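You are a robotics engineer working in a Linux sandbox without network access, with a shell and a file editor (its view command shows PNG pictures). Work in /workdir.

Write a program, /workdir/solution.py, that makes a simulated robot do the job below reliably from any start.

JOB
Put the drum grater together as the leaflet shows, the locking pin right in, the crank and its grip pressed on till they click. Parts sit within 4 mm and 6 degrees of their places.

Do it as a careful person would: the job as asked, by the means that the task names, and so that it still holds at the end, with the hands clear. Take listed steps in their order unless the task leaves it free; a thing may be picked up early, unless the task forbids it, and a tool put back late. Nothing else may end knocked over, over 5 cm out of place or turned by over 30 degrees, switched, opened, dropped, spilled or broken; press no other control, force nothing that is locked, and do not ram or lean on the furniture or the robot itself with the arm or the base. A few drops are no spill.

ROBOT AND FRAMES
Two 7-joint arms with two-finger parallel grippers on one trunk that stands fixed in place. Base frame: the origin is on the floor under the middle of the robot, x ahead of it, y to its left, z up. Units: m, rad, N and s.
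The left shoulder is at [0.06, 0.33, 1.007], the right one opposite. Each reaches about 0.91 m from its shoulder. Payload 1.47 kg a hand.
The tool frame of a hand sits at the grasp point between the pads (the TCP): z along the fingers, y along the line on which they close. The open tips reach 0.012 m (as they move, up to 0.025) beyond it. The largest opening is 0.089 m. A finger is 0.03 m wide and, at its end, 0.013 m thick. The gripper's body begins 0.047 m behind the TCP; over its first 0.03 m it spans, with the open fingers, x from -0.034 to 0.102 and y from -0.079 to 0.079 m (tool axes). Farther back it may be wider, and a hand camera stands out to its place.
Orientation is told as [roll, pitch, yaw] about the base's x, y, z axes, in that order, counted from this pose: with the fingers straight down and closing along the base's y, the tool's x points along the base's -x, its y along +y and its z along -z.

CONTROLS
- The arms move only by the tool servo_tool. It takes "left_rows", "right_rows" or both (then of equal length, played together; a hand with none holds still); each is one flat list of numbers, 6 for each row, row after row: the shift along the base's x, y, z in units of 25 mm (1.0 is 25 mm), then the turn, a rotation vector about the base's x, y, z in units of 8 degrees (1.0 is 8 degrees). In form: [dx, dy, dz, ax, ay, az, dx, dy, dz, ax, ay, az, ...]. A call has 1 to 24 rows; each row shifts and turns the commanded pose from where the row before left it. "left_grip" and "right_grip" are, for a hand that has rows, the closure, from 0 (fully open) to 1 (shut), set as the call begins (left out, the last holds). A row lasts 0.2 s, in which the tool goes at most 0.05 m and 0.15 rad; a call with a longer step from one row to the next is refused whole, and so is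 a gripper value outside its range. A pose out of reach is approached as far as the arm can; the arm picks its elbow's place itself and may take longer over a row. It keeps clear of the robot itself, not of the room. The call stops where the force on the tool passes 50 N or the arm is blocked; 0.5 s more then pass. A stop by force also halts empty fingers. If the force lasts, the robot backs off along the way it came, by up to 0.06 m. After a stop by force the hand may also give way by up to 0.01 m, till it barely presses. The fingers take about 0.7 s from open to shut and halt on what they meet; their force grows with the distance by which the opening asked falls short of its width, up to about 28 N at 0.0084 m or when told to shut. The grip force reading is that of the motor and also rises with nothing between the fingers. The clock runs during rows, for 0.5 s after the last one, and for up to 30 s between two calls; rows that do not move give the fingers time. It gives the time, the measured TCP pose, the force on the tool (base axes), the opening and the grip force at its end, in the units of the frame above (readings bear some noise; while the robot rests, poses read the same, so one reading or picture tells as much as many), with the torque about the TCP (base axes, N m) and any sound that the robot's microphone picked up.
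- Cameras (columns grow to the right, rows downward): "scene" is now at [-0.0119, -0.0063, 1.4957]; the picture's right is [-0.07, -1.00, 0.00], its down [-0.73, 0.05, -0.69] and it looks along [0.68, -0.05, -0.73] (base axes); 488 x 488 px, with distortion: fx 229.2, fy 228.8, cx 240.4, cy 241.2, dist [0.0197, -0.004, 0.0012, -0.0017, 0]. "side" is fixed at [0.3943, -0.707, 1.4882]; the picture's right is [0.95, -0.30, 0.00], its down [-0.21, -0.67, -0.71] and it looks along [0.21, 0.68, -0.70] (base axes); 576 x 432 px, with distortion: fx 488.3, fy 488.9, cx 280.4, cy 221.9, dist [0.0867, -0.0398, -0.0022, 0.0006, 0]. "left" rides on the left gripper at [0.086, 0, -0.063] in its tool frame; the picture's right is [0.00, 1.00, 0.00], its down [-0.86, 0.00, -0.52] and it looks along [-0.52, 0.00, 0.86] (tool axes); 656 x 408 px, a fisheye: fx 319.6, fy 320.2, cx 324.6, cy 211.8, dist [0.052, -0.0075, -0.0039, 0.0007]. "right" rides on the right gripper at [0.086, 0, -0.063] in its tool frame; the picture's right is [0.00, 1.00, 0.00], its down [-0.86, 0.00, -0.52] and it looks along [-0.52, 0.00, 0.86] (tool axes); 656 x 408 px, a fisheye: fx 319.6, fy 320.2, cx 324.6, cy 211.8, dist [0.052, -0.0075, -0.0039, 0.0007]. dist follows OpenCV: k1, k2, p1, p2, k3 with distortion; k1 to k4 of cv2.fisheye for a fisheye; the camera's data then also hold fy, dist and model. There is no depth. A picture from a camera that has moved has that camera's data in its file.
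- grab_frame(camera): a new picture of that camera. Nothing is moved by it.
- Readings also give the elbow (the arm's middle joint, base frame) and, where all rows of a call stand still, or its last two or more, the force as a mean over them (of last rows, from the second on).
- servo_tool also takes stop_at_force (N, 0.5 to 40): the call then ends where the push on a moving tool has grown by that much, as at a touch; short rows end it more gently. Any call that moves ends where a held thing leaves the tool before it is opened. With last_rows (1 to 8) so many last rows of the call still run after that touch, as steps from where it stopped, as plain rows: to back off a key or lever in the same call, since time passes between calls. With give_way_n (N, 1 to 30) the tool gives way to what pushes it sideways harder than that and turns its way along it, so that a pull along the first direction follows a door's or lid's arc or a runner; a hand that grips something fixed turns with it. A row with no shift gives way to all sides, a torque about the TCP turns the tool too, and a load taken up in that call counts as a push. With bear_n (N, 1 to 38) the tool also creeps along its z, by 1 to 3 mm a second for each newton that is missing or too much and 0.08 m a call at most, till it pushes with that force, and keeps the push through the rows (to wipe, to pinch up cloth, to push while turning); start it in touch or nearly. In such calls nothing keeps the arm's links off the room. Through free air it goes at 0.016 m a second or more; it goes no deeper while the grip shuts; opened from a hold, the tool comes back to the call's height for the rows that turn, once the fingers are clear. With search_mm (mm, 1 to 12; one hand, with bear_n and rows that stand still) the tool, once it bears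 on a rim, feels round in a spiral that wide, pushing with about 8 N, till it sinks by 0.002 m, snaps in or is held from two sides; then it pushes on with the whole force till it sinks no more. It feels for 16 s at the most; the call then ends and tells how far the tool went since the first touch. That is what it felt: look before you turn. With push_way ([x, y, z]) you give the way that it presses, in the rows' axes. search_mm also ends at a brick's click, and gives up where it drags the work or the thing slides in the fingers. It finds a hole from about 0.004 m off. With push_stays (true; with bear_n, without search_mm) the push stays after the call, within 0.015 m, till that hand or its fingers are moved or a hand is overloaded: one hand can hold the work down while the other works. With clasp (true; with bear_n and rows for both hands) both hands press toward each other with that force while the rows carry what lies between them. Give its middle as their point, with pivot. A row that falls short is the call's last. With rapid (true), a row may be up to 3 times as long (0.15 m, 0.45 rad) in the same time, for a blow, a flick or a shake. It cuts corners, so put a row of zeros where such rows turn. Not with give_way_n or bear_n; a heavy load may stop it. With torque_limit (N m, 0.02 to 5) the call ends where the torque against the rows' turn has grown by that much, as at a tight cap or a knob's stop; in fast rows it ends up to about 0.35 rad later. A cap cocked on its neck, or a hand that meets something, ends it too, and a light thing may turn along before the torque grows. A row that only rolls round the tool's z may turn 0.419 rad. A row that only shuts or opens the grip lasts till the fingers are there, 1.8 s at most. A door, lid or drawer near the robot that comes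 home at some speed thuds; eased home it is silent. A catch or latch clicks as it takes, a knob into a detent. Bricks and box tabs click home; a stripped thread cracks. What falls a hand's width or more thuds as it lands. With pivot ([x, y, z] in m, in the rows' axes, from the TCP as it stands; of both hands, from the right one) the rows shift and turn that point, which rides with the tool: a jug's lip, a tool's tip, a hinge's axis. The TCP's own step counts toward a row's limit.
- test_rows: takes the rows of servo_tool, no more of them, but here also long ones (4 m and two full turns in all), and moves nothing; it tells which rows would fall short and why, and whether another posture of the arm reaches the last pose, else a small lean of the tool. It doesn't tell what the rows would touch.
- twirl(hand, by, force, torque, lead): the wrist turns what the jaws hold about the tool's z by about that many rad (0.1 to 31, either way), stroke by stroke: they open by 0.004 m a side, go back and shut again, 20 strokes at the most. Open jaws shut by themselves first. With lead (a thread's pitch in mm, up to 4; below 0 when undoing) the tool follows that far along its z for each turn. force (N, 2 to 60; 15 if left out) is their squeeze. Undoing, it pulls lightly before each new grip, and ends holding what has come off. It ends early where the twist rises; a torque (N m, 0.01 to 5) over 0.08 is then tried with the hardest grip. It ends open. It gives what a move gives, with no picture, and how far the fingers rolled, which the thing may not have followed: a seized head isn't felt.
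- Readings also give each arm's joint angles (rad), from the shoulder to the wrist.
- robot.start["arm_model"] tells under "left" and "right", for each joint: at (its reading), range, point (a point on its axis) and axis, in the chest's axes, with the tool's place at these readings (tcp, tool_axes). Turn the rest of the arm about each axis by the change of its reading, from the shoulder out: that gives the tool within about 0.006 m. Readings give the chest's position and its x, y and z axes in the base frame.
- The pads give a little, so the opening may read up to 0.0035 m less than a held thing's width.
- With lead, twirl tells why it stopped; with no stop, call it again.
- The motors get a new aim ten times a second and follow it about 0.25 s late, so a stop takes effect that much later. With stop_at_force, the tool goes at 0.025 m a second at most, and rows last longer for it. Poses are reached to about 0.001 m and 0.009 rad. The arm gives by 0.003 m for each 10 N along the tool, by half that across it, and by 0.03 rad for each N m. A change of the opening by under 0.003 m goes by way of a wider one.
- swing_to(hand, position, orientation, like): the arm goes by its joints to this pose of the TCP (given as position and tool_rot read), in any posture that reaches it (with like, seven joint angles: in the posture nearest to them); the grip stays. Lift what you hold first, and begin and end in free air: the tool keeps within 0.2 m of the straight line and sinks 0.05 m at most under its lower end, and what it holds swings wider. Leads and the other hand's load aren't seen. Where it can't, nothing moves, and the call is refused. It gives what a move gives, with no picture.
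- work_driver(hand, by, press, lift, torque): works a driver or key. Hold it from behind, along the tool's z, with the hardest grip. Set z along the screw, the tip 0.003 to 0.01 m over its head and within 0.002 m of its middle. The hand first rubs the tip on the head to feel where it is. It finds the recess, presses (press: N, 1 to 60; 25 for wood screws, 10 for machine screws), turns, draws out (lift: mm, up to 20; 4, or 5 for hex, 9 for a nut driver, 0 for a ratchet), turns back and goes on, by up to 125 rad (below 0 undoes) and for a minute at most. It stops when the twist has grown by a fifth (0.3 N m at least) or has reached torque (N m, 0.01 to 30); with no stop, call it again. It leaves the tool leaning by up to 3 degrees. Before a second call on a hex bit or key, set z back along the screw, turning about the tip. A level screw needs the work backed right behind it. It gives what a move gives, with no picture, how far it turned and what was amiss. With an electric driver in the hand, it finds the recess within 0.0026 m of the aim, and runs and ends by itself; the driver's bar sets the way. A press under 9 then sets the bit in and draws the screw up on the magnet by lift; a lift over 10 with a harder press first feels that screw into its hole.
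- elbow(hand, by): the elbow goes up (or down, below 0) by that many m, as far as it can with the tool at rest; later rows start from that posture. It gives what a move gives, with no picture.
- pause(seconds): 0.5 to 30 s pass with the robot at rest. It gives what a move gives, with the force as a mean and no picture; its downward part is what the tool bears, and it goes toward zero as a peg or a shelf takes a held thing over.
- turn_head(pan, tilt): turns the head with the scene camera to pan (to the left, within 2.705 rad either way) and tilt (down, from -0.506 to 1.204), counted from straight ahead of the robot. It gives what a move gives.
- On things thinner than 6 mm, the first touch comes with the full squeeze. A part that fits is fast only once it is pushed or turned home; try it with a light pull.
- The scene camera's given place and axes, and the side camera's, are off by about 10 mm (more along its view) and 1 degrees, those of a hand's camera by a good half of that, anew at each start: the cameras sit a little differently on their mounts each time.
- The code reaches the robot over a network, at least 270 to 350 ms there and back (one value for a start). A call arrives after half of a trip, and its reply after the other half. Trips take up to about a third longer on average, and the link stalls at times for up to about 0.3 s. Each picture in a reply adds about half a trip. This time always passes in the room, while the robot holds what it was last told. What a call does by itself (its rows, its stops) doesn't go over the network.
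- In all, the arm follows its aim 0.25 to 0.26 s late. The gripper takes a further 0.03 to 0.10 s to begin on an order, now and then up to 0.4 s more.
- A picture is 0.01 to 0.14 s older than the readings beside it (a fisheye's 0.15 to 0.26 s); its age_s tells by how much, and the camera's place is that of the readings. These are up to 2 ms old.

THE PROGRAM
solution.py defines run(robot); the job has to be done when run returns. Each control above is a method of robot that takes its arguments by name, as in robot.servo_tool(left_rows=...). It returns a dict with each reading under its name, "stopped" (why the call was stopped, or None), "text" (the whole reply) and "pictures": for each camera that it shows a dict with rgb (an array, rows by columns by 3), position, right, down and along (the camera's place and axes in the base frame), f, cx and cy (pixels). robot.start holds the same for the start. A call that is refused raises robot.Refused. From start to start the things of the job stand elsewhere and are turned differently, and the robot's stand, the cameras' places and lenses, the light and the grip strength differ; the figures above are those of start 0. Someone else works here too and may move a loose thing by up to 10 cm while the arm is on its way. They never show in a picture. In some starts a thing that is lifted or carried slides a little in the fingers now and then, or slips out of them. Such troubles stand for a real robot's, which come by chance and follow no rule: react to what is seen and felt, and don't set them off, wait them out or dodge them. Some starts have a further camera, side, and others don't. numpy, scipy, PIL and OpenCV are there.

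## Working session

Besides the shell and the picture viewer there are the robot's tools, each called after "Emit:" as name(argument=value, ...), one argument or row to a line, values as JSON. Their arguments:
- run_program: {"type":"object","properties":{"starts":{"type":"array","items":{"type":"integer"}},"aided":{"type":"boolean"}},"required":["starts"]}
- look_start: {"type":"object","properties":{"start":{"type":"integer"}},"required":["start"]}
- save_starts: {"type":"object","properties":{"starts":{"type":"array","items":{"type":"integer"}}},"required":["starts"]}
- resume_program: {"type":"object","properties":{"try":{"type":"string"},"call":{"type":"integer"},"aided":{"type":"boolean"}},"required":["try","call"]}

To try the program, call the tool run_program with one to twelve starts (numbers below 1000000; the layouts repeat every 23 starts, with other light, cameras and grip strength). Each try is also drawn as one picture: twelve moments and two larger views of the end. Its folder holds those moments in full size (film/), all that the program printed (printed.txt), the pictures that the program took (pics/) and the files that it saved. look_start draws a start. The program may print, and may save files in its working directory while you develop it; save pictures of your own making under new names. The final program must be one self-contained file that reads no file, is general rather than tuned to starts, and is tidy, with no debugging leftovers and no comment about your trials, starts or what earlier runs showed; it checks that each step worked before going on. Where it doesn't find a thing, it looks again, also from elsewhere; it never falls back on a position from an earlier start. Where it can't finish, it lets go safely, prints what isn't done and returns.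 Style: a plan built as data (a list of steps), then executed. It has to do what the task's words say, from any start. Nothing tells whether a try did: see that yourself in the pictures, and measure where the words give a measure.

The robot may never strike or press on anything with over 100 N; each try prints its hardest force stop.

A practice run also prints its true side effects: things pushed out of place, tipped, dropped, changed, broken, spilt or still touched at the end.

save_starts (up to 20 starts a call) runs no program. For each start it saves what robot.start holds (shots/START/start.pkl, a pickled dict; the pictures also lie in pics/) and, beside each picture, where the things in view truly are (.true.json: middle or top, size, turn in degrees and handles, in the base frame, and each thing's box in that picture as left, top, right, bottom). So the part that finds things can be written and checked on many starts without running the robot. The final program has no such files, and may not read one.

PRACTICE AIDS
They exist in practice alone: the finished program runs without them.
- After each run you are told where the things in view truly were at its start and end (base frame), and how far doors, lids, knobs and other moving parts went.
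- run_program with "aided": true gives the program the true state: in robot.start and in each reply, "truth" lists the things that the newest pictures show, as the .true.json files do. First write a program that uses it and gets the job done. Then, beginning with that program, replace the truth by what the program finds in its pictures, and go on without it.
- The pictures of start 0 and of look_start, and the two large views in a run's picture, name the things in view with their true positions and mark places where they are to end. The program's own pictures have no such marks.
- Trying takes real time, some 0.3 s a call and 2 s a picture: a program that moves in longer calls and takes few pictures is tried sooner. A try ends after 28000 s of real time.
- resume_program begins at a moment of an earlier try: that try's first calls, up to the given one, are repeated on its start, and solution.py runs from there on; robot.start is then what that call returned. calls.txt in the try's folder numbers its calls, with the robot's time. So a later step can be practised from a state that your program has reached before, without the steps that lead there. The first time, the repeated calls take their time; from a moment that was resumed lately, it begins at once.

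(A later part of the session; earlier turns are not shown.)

Emit:
run_program(
  starts=[103,104,108,109,110],
  aided=true,
)

```text
start 103: the program ran to its end; ended at 1094 s after 533 calls; force stops 0; side effects: none; picture: runs/038_start103/film.png
truly, at the start (base frame, m): grater foot middle [0.5, -0.023, 0.762], turned -81.0 degrees; catch tub middle [0.677, 0.314, 0.769], turned -35.0 degrees; grater column middle [0.463, 0.363, 0.792], turned 161.0 degrees; grater housing middle [0.628, -0.358, 0.804], turned -145.0 degrees; locking pin middle [0.486, 0.187, 0.752], turned -97.0 degrees; grater drum middle [0.572, 0.258, 0.767], turned 3.0 degrees; feed hopper middle [0.703, -0.018, 0.757], turned -150.0 degrees; food pusher middle [0.667, -0.178, 0.781], turned 128.0 degrees; grater crank middle [0.5, -0.368, 0.756], turned -1.0 degrees; crank grip middle [0.477, -0.465, 0.756], turned 89.0 degrees; drum tray middle [0.587, 0.251, 0.746], turned -97.0 degrees; crank tray middle [0.593, -0.407, 0.746], turned -91.0 degrees
truly, at the end (base frame, m): grater foot middle [0.5, -0.023, 0.762], turned -81.0 degrees; catch tub middle [0.49, 0.035, 0.781], turned -81.0 degrees; grater column middle [0.504, -0.047, 0.804], turned 99.0 degrees; grater housing middle [0.504, -0.046, 0.88], turned -80.0 degrees; locking pin middle [0.488, -0.05, 0.835], turned 101.0 degrees; grater drum middle [0.504, -0.045, 0.885], turned -170.0 degrees; feed hopper middle [0.504, -0.047, 0.944], turned -80.0 degrees; food pusher middle [0.503, -0.047, 0.949], turned -170.0 degrees; grater crank middle [0.517, -0.115, 0.854], turned -145.0 degrees; crank grip middle [0.52, -0.135, 0.823], turned 10.0 degrees; crank tray middle [0.595, -0.407,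 0.746], turned -91.0 degrees; drum tray middle [0.587, 0.25, 0.746], turned -97.0 degrees
Setback with the pin: the part slipped in the left hand
Setback with the crank: the crank would not go in
The grater is put together.

start 104: the program ran to its end; ended at 1422 s after 737 calls; force stops 0; side effects: none; picture: runs/038_start104/film.png
truly, at the start (base frame, m): grater foot middle [0.57, -0.101, 0.762], turned -99.0 degrees; catch tub middle [0.766, 0.262, 0.769], turned -9.0 degrees; grater column middle [0.546, 0.238, 0.792], turned -9.0 degrees; grater housing middle [0.732, 0.004, 0.8], turned -50.0 degrees; locking pin middle [0.589, 0.161, 0.752], turned -76.0 degrees; grater drum middle [0.644, 0.258, 0.767], turned 74.0 degrees; feed hopper middle [0.741, -0.142, 0.757], turned -68.0 degrees; food pusher middle [0.59, -0.446, 0.785], turned 97.0 degrees; grater crank middle [0.53, -0.365, 0.756], turned -1.0 degrees; crank grip middle [0.508, -0.462, 0.756], turned 87.0 degrees; drum tray middle [0.66, 0.257, 0.746], turned -76.0 degrees; crank tray middle [0.624, -0.403, 0.746], turned -91.0 degrees
truly, at the end (base frame, m): grater foot middle [0.57, -0.101, 0.762], turned -99.0 degrees; catch tub middle [0.579, -0.044, 0.781], turned -99.0 degrees; grater column middle [0.566, -0.125, 0.804], turned -99.0 degrees; grater housing middle [0.567, -0.124, 0.88], turned -100.0 degrees; locking pin middle [0.55, -0.123, 0.835], turned -99.0 degrees; grater drum middle [0.567, -0.122, 0.885], turned 170.0 degrees; feed hopper middle [0.567, -0.125, 0.944], turned -100.0 degrees; food pusher middle [0.568, -0.125, 0.949], turned 170.0 degrees; grater crank middle [0.556, -0.193, 0.854], turned -12.0 degrees; crank grip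 middle [0.554, -0.213, 0.823], turned -10.0 degrees; crank tray middle [0.624, -0.403, 0.746], turned -91.0 degrees; drum tray middle [0.661, 0.255, 0.746], turned -75.0 degrees
Setback with the column: the part slipped in the left hand
Setback with the crank: the crank is not where it was
Setback with the crank straight down: it does not stay there
Setback with the crank straight down: it does not stay there
Setback with the crank straight down: it does not stay there
The grater is put together.

start 108: the program ran to its end; ended at 1665 s after 805 calls; force stops 0; side effects: none; picture: runs/038_start108/film.png
truly, at the start (base frame, m): grater foot middle [0.717, 0.124, 0.762], turned 12.0 degrees; catch tub middle [0.724, 0.411, 0.769], turned -175.0 degrees; grater column middle [0.501, 0.118, 0.788], turned -63.0 degrees; grater housing middle [0.729, -0.045, 0.8], turned -24.0 degrees; locking pin middle [0.527, 0.334, 0.752], turned -90.0 degrees; grater drum middle [0.605, 0.414, 0.767], turned 89.0 degrees; feed hopper middle [0.606, -0.293, 0.761], turned 102.0 degrees; food pusher middle [0.695, -0.284, 0.785], turned -50.0 degrees; grater crank middle [0.483, -0.205, 0.756], turned 2.0 degrees; crank grip middle [0.465, -0.303, 0.756], turned 92.0 degrees; drum tray middle [0.62, 0.408, 0.746], turned -90.0 degrees; crank tray middle [0.578, -0.239, 0.746], turned -88.0 degrees
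truly, at the end (base frame, m): grater foot middle [0.556, 0.028, 0.762], turned -85.0 degrees; catch tub middle [0.551, 0.085, 0.781], turned 95.0 degrees; grater column middle [0.558, 0.003, 0.804], turned -85.0 degrees; grater housing middle [0.558, 0.004, 0.88], turned -86.0 degrees; locking pin middle [0.541, 0.002, 0.835], turned -86.0 degrees; grater drum middle [0.558, 0.006, 0.885], turned -176.0 degrees; feed hopper middle [0.557, 0.004, 0.944], turned 94.0 degrees; food pusher middle [0.557, 0.004, 0.949], turned 4.0 degrees; grater crank middle [0.563, -0.065, 0.854], turned -151.0 degrees; crank grip middle [0.564, -0.085, 0.823], turned 4.0 degrees; drum tray middle [0.617, 0.407, 0.746], turned -91.0 degrees; crank tray middle [0.577, -0.24, 0.746], turned -88.0 degrees; red napkin middle [0.566, -0.747, 0.762]
Setback with the pin: the part slipped in the left hand
Setback with the crank: the part slipped in the right hand
Setback with the pusher: the pusher would not go in
The grater is put together.

start 109: the program ran to its end; ended at 1501 s after 750 calls; force stops 0; side effects: none; picture: runs/038_start109/film.png
truly, at the start (base frame, m): grater foot middle [0.519, 0.039, 0.762], turned -169.0 degrees; catch tub middle [0.731, 0.124, 0.765], turned 138.0 degrees; grater column middle [0.403, 0.413, 0.788], turned -2.0 degrees; grater housing middle [0.759, -0.155, 0.804], turned -170.0 degrees; locking pin middle [0.495, 0.273, 0.752], turned -91.0 degrees; grater drum middle [0.574, 0.352, 0.767], turned 83.0 degrees; feed hopper middle [0.754, -0.02, 0.757], turned 109.0 degrees; food pusher middle [0.411, -0.107, 0.781], turned 122.0 degrees; grater crank middle [0.523, -0.2, 0.756], turned 2.0 degrees; crank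 grip middle [0.506, -0.298, 0.756], turned 99.0 degrees; crank tray middle [0.618, -0.233, 0.746], turned -88.0 degrees; drum tray middle [0.589, 0.346, 0.746], turned -91.0 degrees
truly, at the end (base frame, m): grater foot middle [0.54, 0.013, 0.762], turned -93.0 degrees; catch tub middle [0.543, 0.071, 0.781], turned 88.0 degrees; grater column middle [0.538, -0.011, 0.804], turned -93.0 degrees; grater housing middle [0.539, -0.011, 0.88], turned -92.0 degrees; locking pin middle [0.523, -0.011, 0.835], turned -92.0 degrees; grater drum middle [0.539, -0.009, 0.885], turned 177.0 degrees; feed hopper middle [0.539, -0.012, 0.944], turned 88.0 degrees; food pusher middle [0.537, -0.011, 0.949], turned 88.0 degrees; grater crank middle [0.536, -0.08, 0.854], turned -103.0 degrees; crank grip middle [0.535, -0.1, 0.823], turned 178.0 degrees; drum tray middle [0.588, 0.353, 0.746], turned -91.0 degrees; crank tray middle [0.618, -0.233, 0.746], turned -88.0 degrees
Setback with the column: the part slipped in the left hand
Setback with the housing: the part slipped in the right hand
Setback with the drum: the part slipped in the left hand
The grater is put together.

start 110: the program ran to its end; ended at 1899 s after 935 calls; force stops 0; side effects: none; picture: runs/038_start110/film.png
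truly, at the start (base frame, m): grater foot middle [0.474, -0.067, 0.762], turned -89.0 degrees; catch tub middle [0.766, -0.009, 0.765], turned -63.0 degrees; grater column middle [0.544, 0.081, 0.788], turned -92.0 degrees; grater housing middle [0.603, -0.198, 0.8], turned 70.0 degrees; locking pin middle [0.515, 0.153, 0.752], turned -87.0 degrees; grater drum middle [0.587, 0.238, 0.767], turned 88.0 degrees; feed hopper middle [0.772, -0.149, 0.757], turned 122.0 degrees; food pusher middle [0.628, -0.323, 0.785], turned -132.0 degrees; grater crank middle [0.501, -0.327, 0.756], turned 0.0 degrees; crank grip middle [0.48, -0.424, 0.756], turned 89.0 degrees; drum tray middle [0.603, 0.234, 0.746], turned -87.0 degrees; crank tray middle [0.595, -0.364, 0.746], turned -90.0 degrees
truly, at the end (base frame, m): grater foot middle [0.471, -0.067, 0.762], turned -91.0 degrees; catch tub middle [0.472, -0.01, 0.781], turned -91.0 degrees; grater column middle [0.471, -0.091, 0.804], turned -91.0 degrees; grater housing middle [0.471, -0.091, 0.88], turned -91.0 degrees; locking pin middle [0.454, -0.091, 0.835], turned -92.0 degrees; grater drum middle [0.471, -0.089, 0.885], turned 179.0 degrees; feed hopper middle [0.471, -0.092, 0.944], turned -91.0 degrees; food pusher middle [0.469, -0.091, 0.949], turned -91.0 degrees; grater crank middle [0.469, -0.16, 0.854], turned -86.0 degrees; crank grip middle [0.469, -0.181, 0.823], turned -2.0 degrees; crank tray middle [0.6, -0.366, 0.746], turned -90.0 degrees; drum tray middle [0.603, 0.233, 0.746], turned -87.0 degrees
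Setback with the housing: the part slipped in the right hand
Setback with the pusher: the part slipped in the right hand
solution.py:2328: RuntimeWarning: invalid value encountered in arccos
  f = lambda T: f'{np.degrees(np.arccos(-T[2,2])):.0f}/{wrist(a.hand,T)[1]:.0f}/{length(wrist(a.hand,T)[0]-SHOULDER[a.hand])*1e3:.0f}'
Setback with the pin: the pin was not found
Setback with the pin: the pin is not where it was
The grater is put together.
```

```bash
cd /workdir; cat dev/endchk.py dev/L dev/S; cd dev; python endchk.py <<'E'
103;500 -23 762 -81;490 35 781;504 -47 804;504 -46 880;488 -50 835;504 -45 885;504 -47 944;503 -47 949;517 -115 854;520 -135 823
104;570 -101 762 -99;579 -44 781;566 -125 804;567 -124 880;550 -123 835;567 -122 885;567 -125 944;568 -125 949;556 -193 854;554 -213 823
108;556 28 762 -85;551 85 781;558 3 804;558 4 880;541 2 835;558 6 885;557 4 944;557 4 949;563 -65 854;564 -85 823
109;540 13 762 -93;543 71 781;538 -11 804;539 -11 880;523 -11 835;539 -9 885;539 -12 944;537 -11 949;536 -80 854;535 -100 823
110;471 -67 762 -91;472 -10 781;471 -91 804;471 -91 880;454 -91 835;471 -89 885;471 -92 944;469 -91 949;469 -160 854;469 -181 823
E
cd ..; grep -n "SETBACK\|FORCED\|BUG\|SHOVE" runs/038_*/log.txt | cut -c1-220
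```

```text
"""stdin: per line: start; then x y z(mm) yaw for foot,tub,column,housing,pin,drum,hopper,pusher,crank,grip separated by ';'"""
import sys,numpy as np
N='tub column housing pin drum hopper pusher crank grip'.split()
H=dict(tub=(-58,0,781),column=(24,0,804),housing=(24,0,880),pin=(24,-15,835.5),drum=(23,0,885.5),hopper=(24,0,944),pusher=(24,0,949),crank=(94,0,854.3),grip=(114.5,0,823.3))
for l in sys.stdin:
    if not l.strip(): continue
    s,*r=l.split(';'); r=[np.array(x.split(),float) for x in r]; f=r[0]; a=np.radians(f[3]); R=np.array([[np.cos(a),np.sin(a)],[-np.sin(a),np.cos(a)]])
    o=[]
    for n,p in zip(N,r[1:]):
        e=np.r_[R@(p[:2]-f[:2]),p[2]]-H[n]; y=(p[3]-f[3]+45)%90-45 if len(p)>3 else 0
        o.append(f'{n} {np.linalg.norm(e):.1f}mm/{abs(y):.0f}°')
    print(s,', '.join(o))
#!/bin/bash
sed -e 's/the force on the tool changed.*//' -e 's/(truth of [0-9]*)//' -e 's/ \[[0-9]*s\]$//' -e 's/<.*>//' -e "s/{'[a-z]*_grip[^}]*}//" -e "s/{'stop_at_force': \([0-9.]*\)}/sf\1/" -e 's/  */ /g' /workdir/runs/$1/log.txt | grep -v "view#" | cut -c1-200
#!/bin/bash
# S RUNPREFIX : summary of a batch
for d in /workdir/runs/$1*; do echo "== $(basename $d) $(tail -1 $d/log.txt | cut -c1-12) | $(grep -v '^$' $d/printed.txt | tr '\n' ';' | cut -c1-400)"; grep -h "heard: [tp]\|left the tool\|REFUSED\|Error\|blocked" $d/log.txt | sed -e 's/  */ /g' | cut -c1-170 | head -5; done
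103 tub 1.2mm/0°, column 0.4mm/0°, housing 0.7mm/0°, pin 1.4mm/0°, drum 1.0mm/0°, hopper 0.4mm/0°, pusher 0.8mm/0°, crank 2.5mm/0°, grip 2.4mm/0°
104 tub 0.3mm/0°, column 0.4mm/0°, housing 1.0mm/0°, pin 1.6mm/0°, drum 1.9mm/0°, hopper 0.8mm/0°, pusher 1.8mm/0°, crank 1.1mm/0°, grip 2.2mm/0°
108 tub 0.8mm/0°, column 1.1mm/0°, housing 0.1mm/0°, pin 2.3mm/0°, drum 1.0mm/0°, hopper 1.1mm/0°, pusher 1.1mm/0°, crank 1.4mm/0°, grip 2.3mm/0°
109 tub 0.1mm/0°, column 0.7mm/0°, housing 0.3mm/0°, pin 1.2mm/0°, drum 1.1mm/0°, hopper 1.1mm/0°, pusher 1.7mm/0°, crank 1.3mm/0°, grip 1.7mm/0°
110 tub 1.0mm/0°, column 0.4mm/0°, housing 0.4mm/0°, pin 1.7mm/0°, drum 1.2mm/0°, hopper 1.1mm/0°, pusher 1.6mm/0°, crank 1.1mm/0°, grip 0.6mm/0°
runs/038_start103/log.txt:154:116   240s   FORCED DROP pin at [449.1  86.6 827. ]
runs/038_start103/log.txt:157:118   243s   SETBACK the part slipped in the left hand
runs/038_start103/log.txt:380:309   613s   SETBACK the crank would not go in
runs/038_start104/log.txt:82: 62   124s   FORCED DROP column at [549.1 130.  773.6]
runs/038_start104/log.txt:85: 64   127s   SETBACK the part slipped in the left hand
runs/038_start104/log.txt:310:247   471s       SETBACK the crank is not where it was
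runs/038_start104/log.txt:607:488   946s   SETBACK it does not stay there
runs/038_start104/log.txt:681:558  1064s   SETBACK it does not stay there
runs/038_start104/log.txt:786:653  1250s   SETBACK it does not stay there
runs/038_start108/log.txt:195:146   310s   FORCED DROP pin at [434.3 145.8 784.6]
runs/038_start108/log.txt:198:148   313s   SETBACK the part slipped in the left hand
runs/038_start108/log.txt:233:185   355s   approach <pin* l c1.9 0/38/287>0/34/319 to[452.7 175.4 747.8] 146 SHOVE [39.4  6.9  0. ]>
runs/038_start108/log.txt:245:197   405s   shove <pin* l c1.9 1/38/291>0/34/319 to[452.7 175.4 747.8] 146 SHOVE [39.4  6.9  0. ]>
runs/038_start108/log.txt:403:327   674s   FORCED DROP crank at [ 482.9 -204.7  775.7]
runs/038_start108/log.txt:406:329   677s   SETBACK the part slipped in the right hand
runs/038_start108/log.txt:441:364   718s   approach <crank* r c1.9 0/-47/319>0/-51/349 to[ 522.2 -216.7  756.3] -87 SHOVE [ 37.6 -13.7   0. ]>
runs/038_start108/log.txt:453:376   768s   shove <crank* r c1.9 3/-48/311>0/-51/349 to[ 522.2 -216.7  756.3] -87 SHOVE [ 37.6 -13.7   0. ]>
runs/038_start108/log.txt:833:688  1416s   SETBACK the pusher would not go in
runs/038_start109/log.txt:114: 89   192s   FORCED DROP column at [430.7 327.2 772.5]
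runs/038_start109/log.txt:117: 91   195s   SETBACK the part slipped in the left hand
runs/038_start109/log.txt:147:125   230s   approach <column* l c1.6 0/138/414>0/134/386 to[436.9 375.7 759. ] 56 SHOVE [-25.7  30.6   0. ]>
runs/038_start109/log.txt:160:138   283s   shove <column* l c1.6 1/137/413>0/134/386 to[436.9 375.7 759. ] 56 SHOVE [-25.7  30.6   0. ]>
runs/038_start109/log.txt:286:246   500s       SETBACK the part slipped in the right hand
runs/038_start109/log.txt:469:402   786s   FORCED DROP drum at [596.4 234.1 788.9]
runs/038_start109/log.txt:472:404   789s   SETBACK the part slipped in the left hand
runs/038_start109/log.txt:511:445   835s   approach <drum* l c1.1 0/109/487>0/105/476 to[592.5 274.8 774. ] -92 SHOVE [ 0. 40.  0.]>
runs/038_start109/log.txt:523:457   885s   shove <drum* l c1.1 1/108/491>0/105/476 to[592.5 274.8 774. ] -92 SHOVE [ 0. 40.  0.]>
runs/038_start110/log.txt:119: 89   176s   FORCED DROP housing at [ 574.7 -173.3  782.2]
runs/038_start110/log.txt:122: 91   178s   SETBACK the part slipped in the right hand
runs/038_start110/log.txt:159:130   220s   approach <housing* r c1.1 0/80/405>0/81/444 to[ 665.4 -128.4  762.2] 70 SHOVE [34.6 20.   0. ]>
runs/038_start110/log.txt:167:138   262s   shove <housing* r c1.1 0/80/405>0/81/444 to[ 665.4 -128.4  762.2] 70 SHOVE [34.6 20.   0. ]>
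runs/038_start110/log.txt:513:411   805s   FORCED DROP pusher at [ 570.7 -235.4  857.7]
runs/038_start110/log.txt:516:413   808s   SETBACK the part slipped in the right hand
runs/038_start110/log.txt:591:488   939s   approach <pusher* r c2.5 nan/-73/572>nan/-70/584 to[655.3 -32.4 757.2] 25 SHOVE [ 0. 40.  0.]>
runs/038_start110/log.txt:597:493   964s   shove <pusher* r c2.5 0/-74/572>nan/-70/584 to[655.3 -32.4 757.2] 25 SHOVE [ 0. 40.  0.]>
runs/038_start110/log.txt:779:636  1256s   SETBACK the pin was not found
runs/038_start110/log.txt:980:812  1611s   next_move pin -> <pin* l c-0.6 25/-111/409>25/-106/532 to[ 464.7 -243.1  814.7] -82 SHOVE [  22.6 -128.     0. ]> [75s]
runs/038_start110/log.txt:981:812  1611s   approach <pin* l c-0.6 25/-111/409>25/-106/532 to[ 464.7 -243.1  814.7] -82 SHOVE [  22.6 -128.     0. ]>
runs/038_start110/log.txt:988:820  1658s       SETBACK the pin is not where it was
```

```bash
cd /workdir; sed -n 325,440p runs/038_start103/log.txt | sed -e 's/(truth of [0-9]*)//' -e 's/  */ /g' | grep -v "view#" | cut -c1-230
```

```text
261 521s . servo lx0 p[494.7 17.8 893.9] F[-0.9 1.2 0.2] w45.9 rx14 p[ 549.1 -125.2 916.8] F[ 0. -1. -0.2] w12.1 T[ 0. -3. -5.] T[-3. -6. 2.] {'stop_at_force': 7} stopped in row 10 (right hand): F
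262 522s . servo lx2 p[494.9 17. 894. ] F[-1.5 1.8 1.1] w45.9 rx2 p[ 549.5 -130.2 916.8] F[-0.1 -1.4 -0.5] w12.1 T[15. 4. 0.] T[2. 3. 1.] 
263 524s . servo lx0 p[494.2 16.4 894.3] F[-0.2 2.4 0.9] w45.9 rx4 p[ 553.8 -144.9 917.7] F[-0.6 -0.6 -0.4] w12.1 T[14. -3. 2.] T[-4. 2. -1.] 
263 524s line_up <crank r c3.2 15/-2/446>5/16/466 to[ 543.6 -112. 895.9] -81> crank
265 526s fit_held crank -> score0.70 d[ 0.1 -0.1 0.1] r[-0. 0.2 0.1] err[ 1.4 1.4 -2.8] yaw-0.1 up[-0. 9.4 -3.4] tilt90 [0s]
265 526s sight_seat crank -> d[-0.3 -0. -0. ] foot err[-0.2 0.1 0.8] yaw-1.2 up[-0. -0. 10.] tilt0 [0s]
265 526s home_in crank right 
266 530s . servo lx0 p[494. 18. 893.5] F[ 1.5 -0.5 0.1] w45.9 rx15 p[ 552.5 -124.2 918.5] F[ 0.4 -1.4 -0.4] w12.1 T[ 6. 0. -2.] T[-4. 0. 1.] {'stop_at_force': 7} stopped in row 11 (right hand): F
267 531s . servo lx2 p[494.4 16.5 894. ] F[0.1 2.9 1.3] w45.9 rx2 p[ 552.4 -128.9 919.4] F[ 1.2 -0.1 -0.5] w12.1 T[ 9. 1. 10.] T[ 0. -1. -3.] 
268 534s . servo lx0 p[494.4 18.4 893.9] F[-0.5 0.3 -0.1] w45.9 rx12 p[ 551.9 -124.3 920.6] F[-0.5 -1.7 -1.4] w12.1 T[ 6. -1. 4.] T[-1. 0. 3.] {'stop_at_force': 7} stopped in row 8 (right hand): F
269 535s . servo lx2 p[494.4 16.6 894.1] F[-1. 3.9 2.1] w45.9 rx2 p[ 552.6 -129.5 920.6] F[ 0. -0.3 0.5] w12.1 T[15. 7. 1.] T[ 3. 0. -1.] 
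270 538s . servo lx0 p[494.5 17.7 893.9] F[-0.1 1.2 0.5] w45.9 rx12 p[ 553.2 -124.3 919. ] F[-0.4 -1.1 -0.8] w12.1 T[-4. 1. -1.] T[-4. -2. 2.] {'stop_at_force': 7} stopped in row 8 (right hand): F
271 539s . servo lx2 p[494.1 16.6 894.6] F[0.4 2.6 0.7] w45.9 rx2 p[ 553.7 -129.2 918.6] F[ 0.1 -0.5 0.6] w12.1 T[16. 1. 6.] T[ 1. -1. -3.] 
272 542s . servo lx0 p[494.4 17.6 893.8] F[-0.9 1.5 0.2] w45.9 rx13 p[ 550.1 -125. 918. ] F[-1.1 -0.7 -0.9] w12.1 T[3. 1. 0.] T[-5. -3. 5.] {'stop_at_force': 7} stopped in row 9 (right hand): F
273 543s . servo lx2 p[494.6 16.9 894.3] F[0. 2.3 1. ] w45.9 rx2 p[ 550.6 -129.8 917.7] F[-0.1 -0.3 0. ] w12.1 T[8. 2. 4.] T[ 4. -1. -1.] 
274 545s . servo lx0 p[494.8 18.1 893.8] F[-1.2 -0.1 0.1] w45.9 rx12 p[ 552.5 -124.6 916.9] F[ 0.8 -2. -0.1] w12.1 T[ 1. -1. -6.] T[-7. -2. 2.] {'stop_at_force': 7} stopped in row 8 (right hand): F
275 547s . servo lx2 p[494.4 16.7 894.2] F[-0.5 2.1 1.1] w45.9 rx2 p[ 551.8 -129. 916.3] F[-0.9 -0.1 0.1] w12.1 T[14. 0. -3.] T[ 2. -4. 3.] 
276 549s . servo lx0 p[494.7 17.6 893.9] F[-1.7 -0.3 1.6] w45.9 rx13 p[ 551. -125.2 922.7] F[-0.2 -1. -0.2] w12.1 T[ 0. -3. -3.] T[-6. 1. 2.] {'stop_at_force': 7} stopped in row 9 (right hand): F
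277 551s . servo lx2 p[494.7 16.5 894.3] F[-1. 2. 1.8] w45.9 rx2 p[ 550.8 -129.8 922.5] F[-0.2 1. 0.7] w12.1 T[13. 1. -1.] T[-1. 0. 0.] 
278 553s . servo lx0 p[494.6 17.8 894. ] F[-0.5 0. 0.4] w45.9 rx14 p[ 553.2 -124.6 919.8] F[ 0.2 -1. 0.2] w12.1 T[ 4. 1. -1.] T[-8. 2. 6.] {'stop_at_force': 7} stopped in row 10 (right hand): F
279 555s . servo lx2 p[494.7 16.4 894.1] F[-0.9 2.3 2.3] w45.9 rx2 p[ 553.3 -129.2 920.1] F[-0.6 0.7 0. ] w12.1 T[9. 3. 3.] T[ 2. -3. -1.] 
280 557s . servo lx0 p[495.1 18. 893.8] F[-0.5 1.2 0.2] w45.9 rx13 p[ 550.6 -124.7 921.2] F[ 0.2 -1.2 -1.3] w12.1 T[4. 1. 1.] T[-6. -1. 9.] {'stop_at_force': 7} stopped in row 9 (right hand): F
281 559s . servo lx2 p[494.1 16.5 894.2] F[0.2 2.2 0.4] w45.9 rx2 p[ 550.7 -130. 920.4] F[-0.3 0.1 0.4] w12.1 T[11. -2. 3.] T[-2. 0. -1.] 
282 562s . servo lx0 p[493.7 17.7 893.7] F[0.2 1. 0.4] w45.9 rx13 p[ 552.8 -124.6 915.7] F[ 0.5 -0.9 -0.2] w12.1 T[ 0. -2. -2.] T[-8. -1. 3.] {'stop_at_force': 7} stopped in row 9 (right hand): F
283 563s . servo lx2 p[493.8 16.4 894. ] F[0.1 1.7 1.7] w45.9 rx2 p[ 553.4 -128.4 916.4] F[ 0.6 0.1 -0.1] w12.1 T[12. 2. 2.] T[-2. -4. -2.] 
284 565s . servo lx0 p[494. 17.6 893.7] F[0.3 1.4 0. ] w45.9 rx13 p[ 551. -125. 916.6] F[-0.3 -1.5 0.3] w12.1 T[-1. -3. 4.] T[-3. 1. 5.] {'stop_at_force': 7} stopped in row 9 (right hand): F
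285 567s . servo lx2 p[494.1 16.9 894.1] F[-0.7 3. 1. ] w45.9 rx2 p[ 550.5 -129. 916.1] F[ 0.5 -0.7 -0.4] w12.1 T[14. 2. 4.] T[ 1. -1. 1.] 
286 568s . servo lx0 p[494. 16.7 894.1] F[-0.4 2.4 1.4] w45.9 rx4 p[ 554. -144. 918.4] F[-1. -0.1 -1.1] w12.1 T[14. 2. 4.] T[ 0. -1. 4.] 
286 568s line_up <crank r c3.2 15/-2/446>5/16/466 to[ 543.6 -112. 895.9] -81> crank
288 570s fit_held crank -> score0.72 d[-0.1 0. 0. ] r[-0. 0.1 0.2] err[ 1.6 1.2 -3.1] yaw-0.5 up[-0. 9.4 -3.4] tilt90 [0s]
288 570s sight_seat crank -> d[-0.2 -0.3 -0. ] foot err[-0.6 0.3 0.8] yaw-0.4 up[-0. -0. 10.] tilt0 [0s]
288 570s home_in crank right 
289 574s . servo lx0 p[494.1 17.3 893.7] F[-0.6 1.4 0.9] w45.9 rx15 p[ 552.4 -124.4 918.3] F[ 0.3 -1.7 -0.2] w12.1 T[-1. 2. 2.] T[-1. 0. 5.] {'stop_at_force': 7} stopped in row 11 (right hand): F
290 575s . servo lx2 p[494.2 16.9 893.8] F[-0.1 0.5 0.8] w45.9 rx2 p[ 553. -128.8 918.2] F[-0.2 0. -0.7] w12.1 T[ 8. -2. 2.] T[ 1. -2. 0.] 
291 578s . servo lx0 p[494.2 18.6 893.7] F[-0.9 1.7 0.6] w45.9 rx12 p[ 551.5 -123. 920.6] F[ 0.7 -1.2 -0.7] w12.1 T[-1. -1. -6.] T[-8. -2. 6.] {'stop_at_force': 7} stopped in row 9 (right hand): F
292 579s . servo lx2 p[494. 16.7 894.1] F[0.1 2.3 0.1] w45.9 rx2 p[ 552.7 -128.5 920.5] F[ 1.2 0. -1. ] w12.1 T[15. 0. 3.] T[-2. -3. -2.] 
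293 582s . servo lx0 p[493.9 17.4 893.8] F[-0.1 0.1 1. ] w45.9 rx12 p[ 554.4 -124.6 918.9] F[ 1.3 -0.1 0.6] w12.1 T[ 3. -1. -3.] T[-1. 1. 6.] {'stop_at_force': 7} stopped in row 8 (right hand): F
294 583s . servo lx2 p[494.8 16.6 894.2] F[-1.6 3. 1. ] w45.9 rx2 p[ 555.4 -129.8 918.9] F[-0.9 0. -0.4] w12.1 T[11. 6. 0.] T[ 2. -3. 1.] 
295 586s . servo lx0 p[495.5 18.1 893.9] F[ 0.1 0.1 -0.2] w45.9 rx14 p[ 550.9 -124.4 918.7] F[ 0.7 -1.1 -0.4] w12.1 T[ 2. 0. -2.] T[-5. 1. 5.] {'stop_at_force': 7} stopped in row 10 (right hand): F
296 587s . servo lx2 p[494.5 16.6 894.2] F[-0.2 2.2 1.3] w45.9 rx2 p[ 550.4 -128.5 918.1] F[ 0.1 0.5 -0.7] w12.1 T[ 8. -2. -4.] T[ 1. 0. -2.] 
297 590s . servo lx0 p[494.7 17.7 893.8] F[0.2 0. 0. ] w45.9 rx12 p[ 552. -124.5 915.8] F[ 1. 0.1 -0.5] w12.1 T[ 2. -1. -5.] T[ 2. -3. -1.] {'stop_at_force': 7} stopped in row 8 (right hand): F
298 591s . servo lx2 p[494.8 16.8 894.1] F[-0.7 3. 0.5] w45.9 rx2 p[ 552.8 -129.8 915.3] F[ 0.4 0.5 -0.8] w12.1 T[11. -1. -1.] T[ 0. -1. 0.] 
299 594s . servo lx0 p[494.9 17.2 894. ] F[-1. 1.5 1.6] w45.9 rx14 p[ 552.7 -124.8 922. ] F[ 0.6 -2.4 0.1] w12.1 T[ 6. -2. -1.] T[-7. 0. 4.] {'stop_at_force': 7} stopped in row 10 (right hand): F
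300 595s . servo lx2 p[494.9 16.8 894.1] F[-1.1 2.6 3.1] w45.9 rx2 p[ 553.1 -129.3 921.9] F[-0.1 -0.6 -0.4] w12.1 T[ 7. 3. -4.] T[ 2. -1. -2.] 
301 598s . servo lx0 p[495.3 17.8 893.9] F[-1. 0.5 1.1] w45.9 rx13 p[ 553.2 -124. 921.2] F[ 0.7 -0.8 -0.8] w12.1 T[-1. -1. -5.] T[2. 0. 4.] {'stop_at_force': 7} stopped in row 9 (right hand): F
302 599s . servo lx2 p[494.3 16.4 894.3] F[ 0.5 1.2 -0.3] w45.9 rx2 p[ 554.2 -128.3 920.9] F[ 0.1 -0.4 0.5] w12.1 T[13. -1. 3.] T[-3. 1. -2.] 
303 602s . servo lx0 p[494.5 18.9 894. ] F[0.8 1.9 0.6] w45.9 rx13 p[ 551.1 -123.1 920. ] F[-0.2 -1.3 0.3] w12.1 T[ 3. 0. -2.] T[-5. -2. 2.] {'stop_at_force': 7} stopped in row 9 (right hand): F
304 603s . servo lx2 p[494.3 16.1 894.2] F[-0.1 2.6 0.6] w45.9 rx2 p[ 552.1 -129. 919.8] F[-0.1 -0.4 -1.2] w12.1 T[14. 0. 2.] T[-1. 2. -2.] 
305 606s . servo lx0 p[494. 17.3 893.8] F[0.8 0.5 0.1] w45.9 rx12 p[ 554.2 -124.6 916.3] F[ 0. -1.6 -0.5] w12.1 T[1. 1. 0.] T[-2. -2. 0.] {'stop_at_force': 7} stopped in row 9 (right hand): F
306 607s . servo lx2 p[494. 16.9 893.9] F[-0.1 1.4 1.1] w45.9 rx2 p[ 554.9 -129.2 916.3] F[-1. -0.7 -0.3] w12.1 T[8. 6. 0.] T[ 1. 1. -2.] 
307 610s . servo lx0 p[494.1 18.2 893.8] F[0.4 0.7 1.1] w45.9 rx14 p[ 549.7 -124. 916.8] F[-0.1 -0.3 -0.4] w12.1 T[2. 2. 0.] T[-3. 2. 3.] {'stop_at_force': 7} stopped in row 10 (right hand): F
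308 611s . servo lx2 p[494.1 16.6 893.8] F[-0.5 2.4 0.5] w45.9 rx2 p[ 550.7 -129.3 917.2] F[0.3 0.6 0.2] w12.1 T[12. 5. 3.] T[-2. -1. 0.] 
309 613s . servo lx0 p[494.1 16.5 893.9] F[-0.2 2.2 1.5] w45.9 rx4 p[ 555.1 -144. 918. ] F[0.7 0.2 0.1] w12.1 T[15. 2. 2.] T[-1. -1. -1.] 
309 613s SETBACK the crank would not go in
309 613s review crank
309 613s let_go
309 613s release left
310 614s . servo lx1 p[493.8 15.9 894. ] F[0. 0.6 0.5] w61.4 rx0 p[ 555. -143.9 918. ] F[-0.9 -0.2 -0.8] w12.1 {'left_grip': 0.3} 
311 616s . servo lx7 p[494.4 16.1 958.3] F[-0.2 -1.3 0.4] w61.4 rx0 p[ 554.9 -144. 918. ] F[ 0.1 -0.7 -0.5] w12.1 
313 621s . servo lx16 p[ 467.6 411.1 1009.2] F[-0.4 -0.1 -0.5] w61.4 rx0 p[ 555. -143.9 918. ] F[-0.2 -0.9 -0.9] w12.1 
313 621s carry 
315 625s . servo rx12 p[ 515.6 -363.3 797. ] F[-0.4 -0.1 0. ] w12.1 T[ 0. 1. -1.] 
316 628s . servo rx15 p[ 515.7 -363.5 775.2] F[0.1 0.3 1. ] w12.1 {'stop_at_force': 4} stopped in row 10 (right hand): F
316 628s release right
317 629s . servo rx1 p[ 515.7 -363.5 775.2] F[ 0.1 0.1 -0.5] w27.9 {'right_grip': 0.68} 
318 631s . servo rx7 p[ 540.2 -365.6 834.9] F[-0.1 -0.3 0.1] w27.9 
318 631s survey 
319 632s . elbow lx0 p[ 467.6 411.3 1009.1] F[-0.4 0.2 0.4] w61.4 
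322 639s . servo lx20 p[462.4 209. 986.6] F[ 0.2 -0.4 -0.1] w88.8 rx20 p[ 461.3 -209.1 987.3] F[ 0.4 1.2 -0.2] w88.9 {'left_grip': 0.0, 'right_grip': 0.0} 
326 643s . elbow lx0 p[462.5 209.1 986.7] F[ 0.1 0.5 -1. ] w88.8 
329 646s . servo lx7 p[ 647.4 218.2 1004.2] F[-0.9 0.2 1.2] w88.8 rx7 p[ 647.3 -218.4 1001.4] F[0.8 0.1 0.7] w88.9 {'left_grip': 0.0, 'right_grip': 0.0} 
333 650s . elbow lx0 p[ 647.3 218.2 1003.7] F[ 0.6 -0.4 -0.5] w88.8 
336 655s . servo lx11 p[724. 305.1 972.7] F[ 0.4 -0.1 0.7] w88.8 rx11 p[ 724.8 -305.2 975.4] F[0.3 0.6 0.3] w88.9 {'left_grip': 0.0, 'right_grip': 0.0} 
340 659s . elbow lx0 p[723.9 305.1 973.2] F[-0.4 -0.1 0.1] w88.8 
343 662s . servo lx8 p[638.2 509.6 976.3] F[-0.2 -0.5 -0.5] w88.8 rx8 p[ 636.4 -506. 978. ] F[ 0.4 0.4 -0.8] w88.9 {'left_grip': 0.0, 'right_grip': 0.0} 
347 666s . elbow lx0 p[638.5 509.2 976.2] F[-0.7 0.7 -0.2] w88.8 
349 668s . elbow rx0 p[ 636.8 -505.7 978. ] F[-0.4 0. -0.2] w88.9 
351 671s . servo lx8 p[489.1 329.8 983.4] F[ 0.8 0.5 -0.2] w88.8 rx8 p[ 485.5 -331.8 982. ] F[-0.5 1. -0.6] w88.9 {'left_grip': 0.0, 'right_grip': 0.0} 
354 672s sight_part drum -> off1.6 merit0.77 est[-1.6 0.1 0.1] true[-0.7 0.4 -0.6] tilt90 [2s]
354 672s inspect drum 0.48 -> True [2s]
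354 672s sight_part pin -> off3.1 merit0.68 est[ 0.6 -2.9 -0.7] true[ 2.6 -2.4 -0.5] tilt92 [1s]
354 672s inspect pin 0.48 -> True [1s]
354 672s sight_part tub -> off1.8 merit0.69 est[-1.2 -1.3 0.4] true[-0.9 -0.8 0. ] tilt0 [1s]
354 672s inspect tub 0.48 -> True [1s]
354 672s find_parts -> 
 crank 0.79 err[-0.1 1.5 -0.3] yaw-0.3 up[ 0. 10. -0.] tilt90 [31s]
354 672s sight_part crank -> off10.6 merit0.28 est[-10.4 -12.9 1.9] true[245.5 -55. -98.3] tilt90 [24s]
354 672s inspect crank 0.33 0.79 -> False [24s]
354 672s insert crank
354 672s next_move crank -> <crank r c4.0 15/178/445>5/-164/466 to[ 543.8 -112.2 895.9] -81> [0s]
354 672s approach <crank r c4.0 15/178/445>5/-164/466 to[ 543.8 -112.2 895.9] -81>
355 705s . elbow lx0 p[489. 329.6 983.6] F[-0.3 0.1 -1. ] w88.8 T[0. 2. 2.] 
357 708s . servo lx6 p[ 463.6 410. 1009.1] F[-0.7 0.7 0.1] w88.8 T[ 0. -1. 1.] 
358 709s . elbow rx0 p[ 486. -331.5 982.2] F[ 0.1 -0.2 0.5] w88.9 T[ 0. -1. -1.] 
360 717s . servo rx24 p[ 529. -360.9 982. ] F[-0.4 0.4 -0.5] w26.0 T[-2. -2. 1.] {'right_grip': 0.71} 
361 719s . servo rx9 p[ 530.7 -363.2 836.2] F[ 0.2 -0.1 0.4] w26.0 T[0. 1. 1.] {'right_grip': 0.71} 
363 721s in_place crank -> True score0.82 seen120 err[-0. 1.5 -0.3] yaw-0.4 up[ 0. 10. -0.] tilt90 [0s]
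363 721s confirm crank -> True err[-0.1 1.2 -0.9] yaw-0.3 up[ 0.2 10. -0.2] tilt90 [4s]
363 721s take <crank r c4.0 14/179/439>5/-164/466 to[ 543.8 -112.2 895.9] -81>
363 721s reach_down right 
364 730s . servo rx14 p[ 512.9 -360.4 772.3] F[ 0.2 -1. 0.5] w26.0 {'stop_at_force': 7} 
366 731s in_place crank -> True score0.77 seen108 err[0.8 1. 0.1] yaw-0.4 up[ 0.2 10. -0.2] tilt90 [0s]
```

```bash
cd /workdir; f(){ sed -e 's/(truth of [0-9]*)//' -e 's/  */ /g' -e 's/ T\[[^]]*\]//g' -e "s/{'stop_at_force': \([0-9.]*\)}/sf\1/" -e 's/stopped in row/row/' | grep -v "view#" | cut -c1-200; }; sed -n 268,312p runs/038_start103/log.txt | f; echo ......; sed -n 441,480p runs/038_start103/log.txt | f
```

```text
214 426s inspect drum -> True [1s]
214 426s insert crank
214 426s next_move crank -> <crank r c3.2 15/-2/446>5/16/466 to[ 543.6 -112. 895.9] -81> [0s]
214 426s approach <crank r c3.2 15/-2/446>5/16/466 to[ 543.6 -112. 895.9] -81>
216 433s . servo lx16 p[ 468.2 409.2 1009.1] F[-0.4 0.4 1. ] w62.4 
217 434s . elbow rx0 p[ 467.7 -412.1 1009.9] F[ 0.3 -0.9 0.7] w88.8 
219 439s . servo rx17 p[ 530.9 -362.9 839.5] F[-0.4 0.2 0.2] w25.7 {'right_grip': 0.71} 
221 441s in_place crank -> True score0.82 seen123 err[-0.2 0.6 -0.3] yaw-0.2 up[ 0. 10. 0.] tilt90 [0s]
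221 441s confirm crank -> True err[-0.2 0.9 -0.3] yaw-0.4 up[ 0. 10. 0.] tilt90 [4s]
221 441s take <crank r c3.2 15/-2/446>5/16/466 to[ 543.6 -112. 895.9] -81>
221 441s reach_down right 
222 450s . servo rx15 p[ 513.2 -362.2 772.1] F[0. 0.2 0.8] w25.7 sf7 
224 451s in_place crank -> True score0.72 seen95 err[-0.2 0.7 -0.3] yaw-0.2 up[ 0. 10. 0.] tilt90 [0s]
225 453s . servo rx1 p[ 513.3 -362.3 772.5] F[-0.8 -0.2 -0.4] w12.1 {'right_grip': 1.0} 
226 454s . servo rx3 p[ 512.7 -362.3 791.4] F[-0.3 -0.1 0. ] w12.1 
226 454s carry <crank r c3.2 15/-2/446>5/16/466 to[ 543.6 -112. 895.9] -81>
228 458s . servo rx11 p[ 560.6 -167.5 915.2] F[-0.4 -0.1 0.4] w12.1 
229 460s . servo rx4 p[ 555.3 -143.1 916. ] F[ 0.1 0. -0.6] w12.1 sf10 
229 460s brace left drum
230 462s . elbow lx0 p[ 468.3 409.2 1009.4] F[-0.8 0.6 0.7] w62.4 rx0 p[ 555.2 -143.9 915.9] F[ 0.2 -0.3 0.1] w12.1 
232 466s . servo lx16 p[494.2 14.9 958.6] F[-0.3 -0.2 0. ] w60.5 rx0 p[ 555.1 -143.7 915.9] F[-0.5 -0.5 0.2] w12.1 {'left_grip': 0.32} 
234 468s sight_part drum -> off1.4 merit0.70 est[-1.4 -0. 0. ] true[-0.8 -0.6 -0.6] tilt90 [0s]
234 468s take_fitted left drum 
234 468s reach_down left 
235 472s . servo lx14 p[495.3 17.1 894.2] F[-0.8 0.2 -0.2] w60.5 rx0 p[ 555.1 -143.7 915.9] F[ 0.9 -0.1 0. ] w12.1 sf7 
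236 474s . servo lx1 p[494.9 17.2 894.4] F[0. 0.9 0.4] w46.5 rx0 p[ 555.1 -143.8 915.9] F[-0.9 -0.7 -1. ] w12.1 {'left_grip': 1.0} 
237 476s . servo lx2 p[495. 16.6 894.6] F[0. 1.7 1.4] w46.5 rx0 p[ 555.1 -143.7 915.9] F[0.3 0.8 0.3] w12.1 sf5 
237 476s line_up <crank r c3.2 15/-2/446>5/16/466 to[ 543.6 -112. 895.9] -81> crank
239 477s fit_held crank -> score0.69 d[ 2.3 -0.4 3.2] r[ 0. 8.2 -0.6] err[ 2.6 1.1 -2.5] yaw0.3 up[ 0. 8.8 -4.7] tilt90 [0s]
239 477s sight_seat crank -> d[-0.5 -0.5 -0. ] foot err[ 0.2 -0.3 0.8] yaw-1.0 up[-0. -0. 10.] tilt0 [0s]
240 479s . servo lx0 p[495.1 16.7 894.4] F[-0.3 2.4 0.8] w46.5 rx2 p[ 554.3 -144.2 918.4] F[1. 0.1 0. ] w12.1 sf10 
242 481s fit_held crank -> score0.70 d[-0.3 -0.2 0. ] r[-0. 0.1 -0.1] err[ 1. 1.6 -3.3] yaw0.5 up[-0. 9.4 -3.5] tilt90 [0s]
242 481s sight_seat crank -> d[-0.5 -0.2 -0. ] foot err[0.1 0.2 0.8] yaw-1.4 up[-0. -0. 10.] tilt0 [0s]
242 481s home_in crank right 
243 485s . servo lx0 p[495.4 18.6 894.2] F[-0.5 0.9 -0.3] w45.9 rx15 p[ 552. -124.4 919.5] F[-1.5 -0.9 0.1] w12.1 sf7 row 11 (right hand): F
244 486s . servo lx2 p[495. 16.8 894.1] F[0. 3.5 2.6] w45.9 rx2 p[ 551.6 -129.7 919.1] F[ 0. -0.7 -0.2] w12.1 
245 489s . servo lx0 p[495.2 17.8 893.9] F[-0.8 0.4 0.1] w45.9 rx12 p[ 550.9 -125.2 920.3] F[ 0.1 -1.7 -1.5] w12.1 sf7 row 8 (right hand): F
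246 490s . servo lx2 p[494.6 16.7 894.2] F[0.5 1.7 0.3] w45.9 rx2 p[ 551.9 -130.6 919.8] F[ 0.4 0.4 -0.8] w12.1 
247 493s . servo lx0 p[494.8 18.1 893.8] F[ 0. 0.3 -0.2] w45.9 rx14 p[ 554.3 -124.5 917.2] F[ 0.8 -1.9 -0.7] w12.1 sf7 row 10 (right hand): F
248 494s . servo lx2 p[494.6 16.3 894.6] F[-0.1 2.6 1.9] w45.9 rx2 p[ 554.6 -129.3 918.1] F[ 0.3 -0.2 -0.5] w12.1 
......
367 733s . servo rx1 p[ 513. -361.3 772.5] F[-0.7 -0.6 3.2] w12.0 {'right_grip': 1.0} 
368 734s . servo rx3 p[ 512.8 -361. 792.6] F[-0.7 -1.1 -0.9] w12.0 
368 734s carry <crank r c4.0 14/179/439>5/-164/466 to[ 543.8 -112.2 895.9] -81>
369 736s . elbow rx0 p[ 513. -360.7 792.5] F[-0.4 0.1 -0.3] w12.0 
371 739s . servo rx11 p[ 560.3 -167.7 915.9] F[ 0.2 0. -0.7] w12.0 
372 741s . servo rx4 p[ 555.6 -142.5 915.6] F[-0.7 0.1 -0.1] w12.0 sf10 
372 741s brace left drum
373 742s . elbow lx0 p[ 464.7 409.9 1008.7] F[-0.4 0.4 0.3] w88.8 rx0 p[ 555.7 -142.9 915.5] F[ 0.1 -0.2 -0.6] w12.0 
375 747s . servo lx16 p[493.7 13.3 959.7] F[-0.6 -0.8 0.4] w60.7 rx0 p[ 555.7 -142.8 915.6] F[ 0.7 -0.5 -0.3] w12.0 {'left_grip': 0.32} 
377 748s sight_part drum -> off1.2 merit0.65 est[-1.2 -0. -0. ] true[-0.7 0.4 -0.6] tilt90 [0s]
377 748s take_fitted left drum 
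377 748s reach_down left 
378 753s . servo lx14 p[494.4 16.5 894. ] F[ 0. 0.4 -0.4] w60.7 rx0 p[ 555.7 -142.9 915.5] F[-0.2 0.4 -0.3] w12.0 sf7 
379 755s . servo lx1 p[494.4 16.4 894.4] F[-0.3 -0.3 0.2] w45.6 rx0 p[ 555.7 -143. 915.5] F[-0.3 -0.9 -0.3] w12.0 {'left_grip': 1.0} 
380 756s . servo lx2 p[494.5 16.1 894.5] F[0. 2.3 1.9] w45.6 rx0 p[ 555.7 -142.9 915.6] F[ 0.1 0.5 -0.6] w12.0 sf5 
380 756s line_up <crank r c4.0 14/179/439>5/-164/466 to[ 543.8 -112.2 895.9] -81> crank
382 758s fit_held crank -> score0.76 d[-0.9 0.4 -0.2] r[-0.1 0.1 0.4] err[1.1 0.5 0.1] yaw-0.6 up[ 0. 9.4 -3.4] tilt90 [0s]
382 758s sight_seat crank -> d[-0.9 -0.4 0. ] foot err[0.9 0.1 0.8] yaw0.2 up[-0. -0. 10.] tilt0 [0s]
382 758s home_in crank right 
383 763s . servo lx0 p[494.2 16.1 894.5] F[-1.7 4. 3.3] w45.6 rx15 p[ 549.6 -106.1 916.3] F[ 1.8 -1.9 -2. ] w12.0 sf7 
384 764s . servo lx2 p[494. 16.4 894.3] F[-2.2 3.5 3.2] w45.6 rx2 p[ 549.8 -105.4 916.2] F[ 2.4 -2.7 -3.7] w12.0 sf10 heard: snap
384 764s release right
385 765s . servo lx1 p[493.4 16.2 894.2] F[-2.6 2.2 2.4] w45.6 rx1 p[ 549.7 -105.2 915.9] F[ 2.7 -2.5 -2.1] w12.0 
386 766s . servo lx1 p[493. 16.6 894.4] F[0.8 1.6 0.6] w45.6 rx1 p[ 549.7 -104.5 915.8] F[-0.2 -0.8 -0.4] w12.0 
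387 768s . servo lx0 p[493. 16.7 894.5] F[0. 1.3 0.2] w45.6 rx1 p[ 550. -105. 915.9] F[ 0.7 -3. 0.8] w17.5 {'right_grip': 0.79} 
388 770s . servo lx0 p[493.2 16.6 894.5] F[ 0.6 -0.1 0.3] w45.6 rx8 p[ 544.8 -106.1 979.7] F[ 0.5 1. -0.5] w17.9 
388 770s release left
389 772s . servo lx1 p[493.1 16.5 894.5] F[ 0.9 0. -0.5] w61.2 {'left_grip': 0.31} 
390 774s . servo lx8 p[492.5 17.1 959.9] F[ 0.2 -0.3 0. ] w61.2 
390 774s side_views crank right
392 778s . servo lx15 p[ 466.5 411.7 1008.3] F[0. 0.2 0.4] w61.2 
393 780s . elbow rx0 p[ 544.9 -106. 980.1] F[0.3 0.2 1.1] w17.9 
395 787s . servo rx24 p[ 528.7 -130.6 980.5] F[-0.3 0.9 -0.7] w88.9 {'right_grip': 0.0} 
396 792s . servo rx19 p[ 516.8 -148.5 937.3] F[ 0.3 0.4 -0.3] w88.9 {'right_grip': 0.0} 
400 797s . servo rx9 p[ 526.3 -146.7 937.1] F[ 0.4 0.3 -0.1] w88.9 {'right_grip': 0.0} 
402 799s sight_part crank -> off2.1 merit0.65 est[ -1.7 -13.7 4.2] true[ -1.1 -13.9 3.7] tilt90 [16s]
```

```bash
cd /workdir; cat dev/sv.py; sed -n 13,60p dev/vis.py; grep -n "view#" runs/038_start103/log.txt | sed -n 30,45p | cut -c1-60
```

```text
from vis import *
# sv.py run Z draw idx...
L=loadviews(sys.argv[1]); Z=int(sys.argv[2]); save(grid([shot(L[int(i)],Z,sys.argv[3]=='1') for i in sys.argv[4:]],2 if Z==1 else 1))
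        elif n=='tray': X[name]=frame([c[0],c[1],0.74])@rz(t['yaw'])
        elif n in SHAPES: X[n]=frame([c[0],c[1],t['foot_top_z'][0]])@rz(t['yaw'])
    return X
def getviews(L):
    M={h:np.eye(4) for h in HANDS}
    return M,[View(l['pic'],l['hand'],l['tool'],l['w'],M) for l in L]
def shp(n): return SHAPES[n.split()[-1]]
def overlay(v,items,Z=2,mask=True):
    im=cv2.resize((255*(np.clip((v.tone/22)**2-20,0,255)/255)**.75).astype(np.uint8),None,fx=Z,fy=Z,interpolation=cv2.INTER_CUBIC)
    if mask: im[cv2.resize(v.free,None,fx=Z,fy=Z,interpolation=cv2.INTER_NEAREST)==0,1]//=2
    for s,X in items:
        i=Guess(s,X,[]).visible(v)
        for a in (v.pixel(apply(X,s.points[i]))+.5)*Z-.5: cv2.circle(im,tuple(np.round(a*8).astype(int)),6,(0,255,0),-1,cv2.LINE_AA,3)
    return im
def save(im,n='a'): cv2.imwrite(f'/workdir/pics/{n}.png',im[:,:,::-1])
def crop(v,s,X,size=330,draw=True,r=None):
    c=apply(X,s.middle); p=v.pixel(c); r=r or 1.15*s.radius/length(c-v.eye)*330; Z=size/(2*r)
    A=np.array([[Z,0,size/2-Z*p[0]],[0,Z,size/2-Z*p[1]]]); im=cv2.warpAffine((255*(np.clip((v.tone/22)**2-20,0,255)/255)**.7).astype(np.uint8),A,(size,size),flags=cv2.INTER_CUBIC)
    if draw:
        for a in v.pixel(apply(X,s.points[Guess(s,X,[]).visible(v)]))@A[:,:2].T+A[:,2]: cv2.circle(im,tuple(np.round(a*8).astype(int)),7,(0,255,0),-1,cv2.LINE_AA,3)
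    return im
def grid(T,n):
    T=T+[T[0]*0]*(-len(T)%n); return np.vstack([np.hstack(T[i:i+n]) for i in range(0,len(T),n)])
def loadviews(run):
    L=[]
    for name in sorted(glob.glob(f'/workdir/runs/{run}/views*.pkl')):
        with open(name,'rb') as f:
            while True:
                try: L.append(pickle.load(f))
                except EOFError: break
    return L
def mk(l,M=None): return View(l['pic'],l['hand'],l['tool'],l['w'],M or l['mounts'])
def scene_of(l):
    S=Scene(l['mounts']); S.poses,S.seats=dict(l['poses']),dict(l['seats']); return S
def shot(l,Z=1,draw=True):
    v=mk(l); S=scene_of(l); items=[(shape_of(n),S.pose(n)) for n in {*S.poses,*S.seats} if n not in [a for a,_ in l['loads'].values()] and n in PARTS]
    items+=[(SHAPES[n],v.tool@h) for hand,(n,h) in l['loads'].items() if hand==v.hand]
    im=overlay(v,items if draw else [],Z,False); cv2.putText(im,f"{l['n']} {l['tag']}",(5,15),0,.5,(255,255,0),1); return im
174:141   270s     view#29 right
178:148   279s     view#30 left
179:149   279s     view#31 right
183:156   288s     view#32 left
184:157   288s     view#33 right
204:169   340s     view#34 left
210:172   346s     view#35 left
219:180   357s     view#36 left
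230:188   373s   view#37 left
239:194   388s     view#38 left
245:197   395s     view#39 left
254:205   408s     view#40 left
266:214   426s   view#41 left
275:221   441s     view#42 right
281:224   451s     view#43 right
291:234   468s     view#44 left
```

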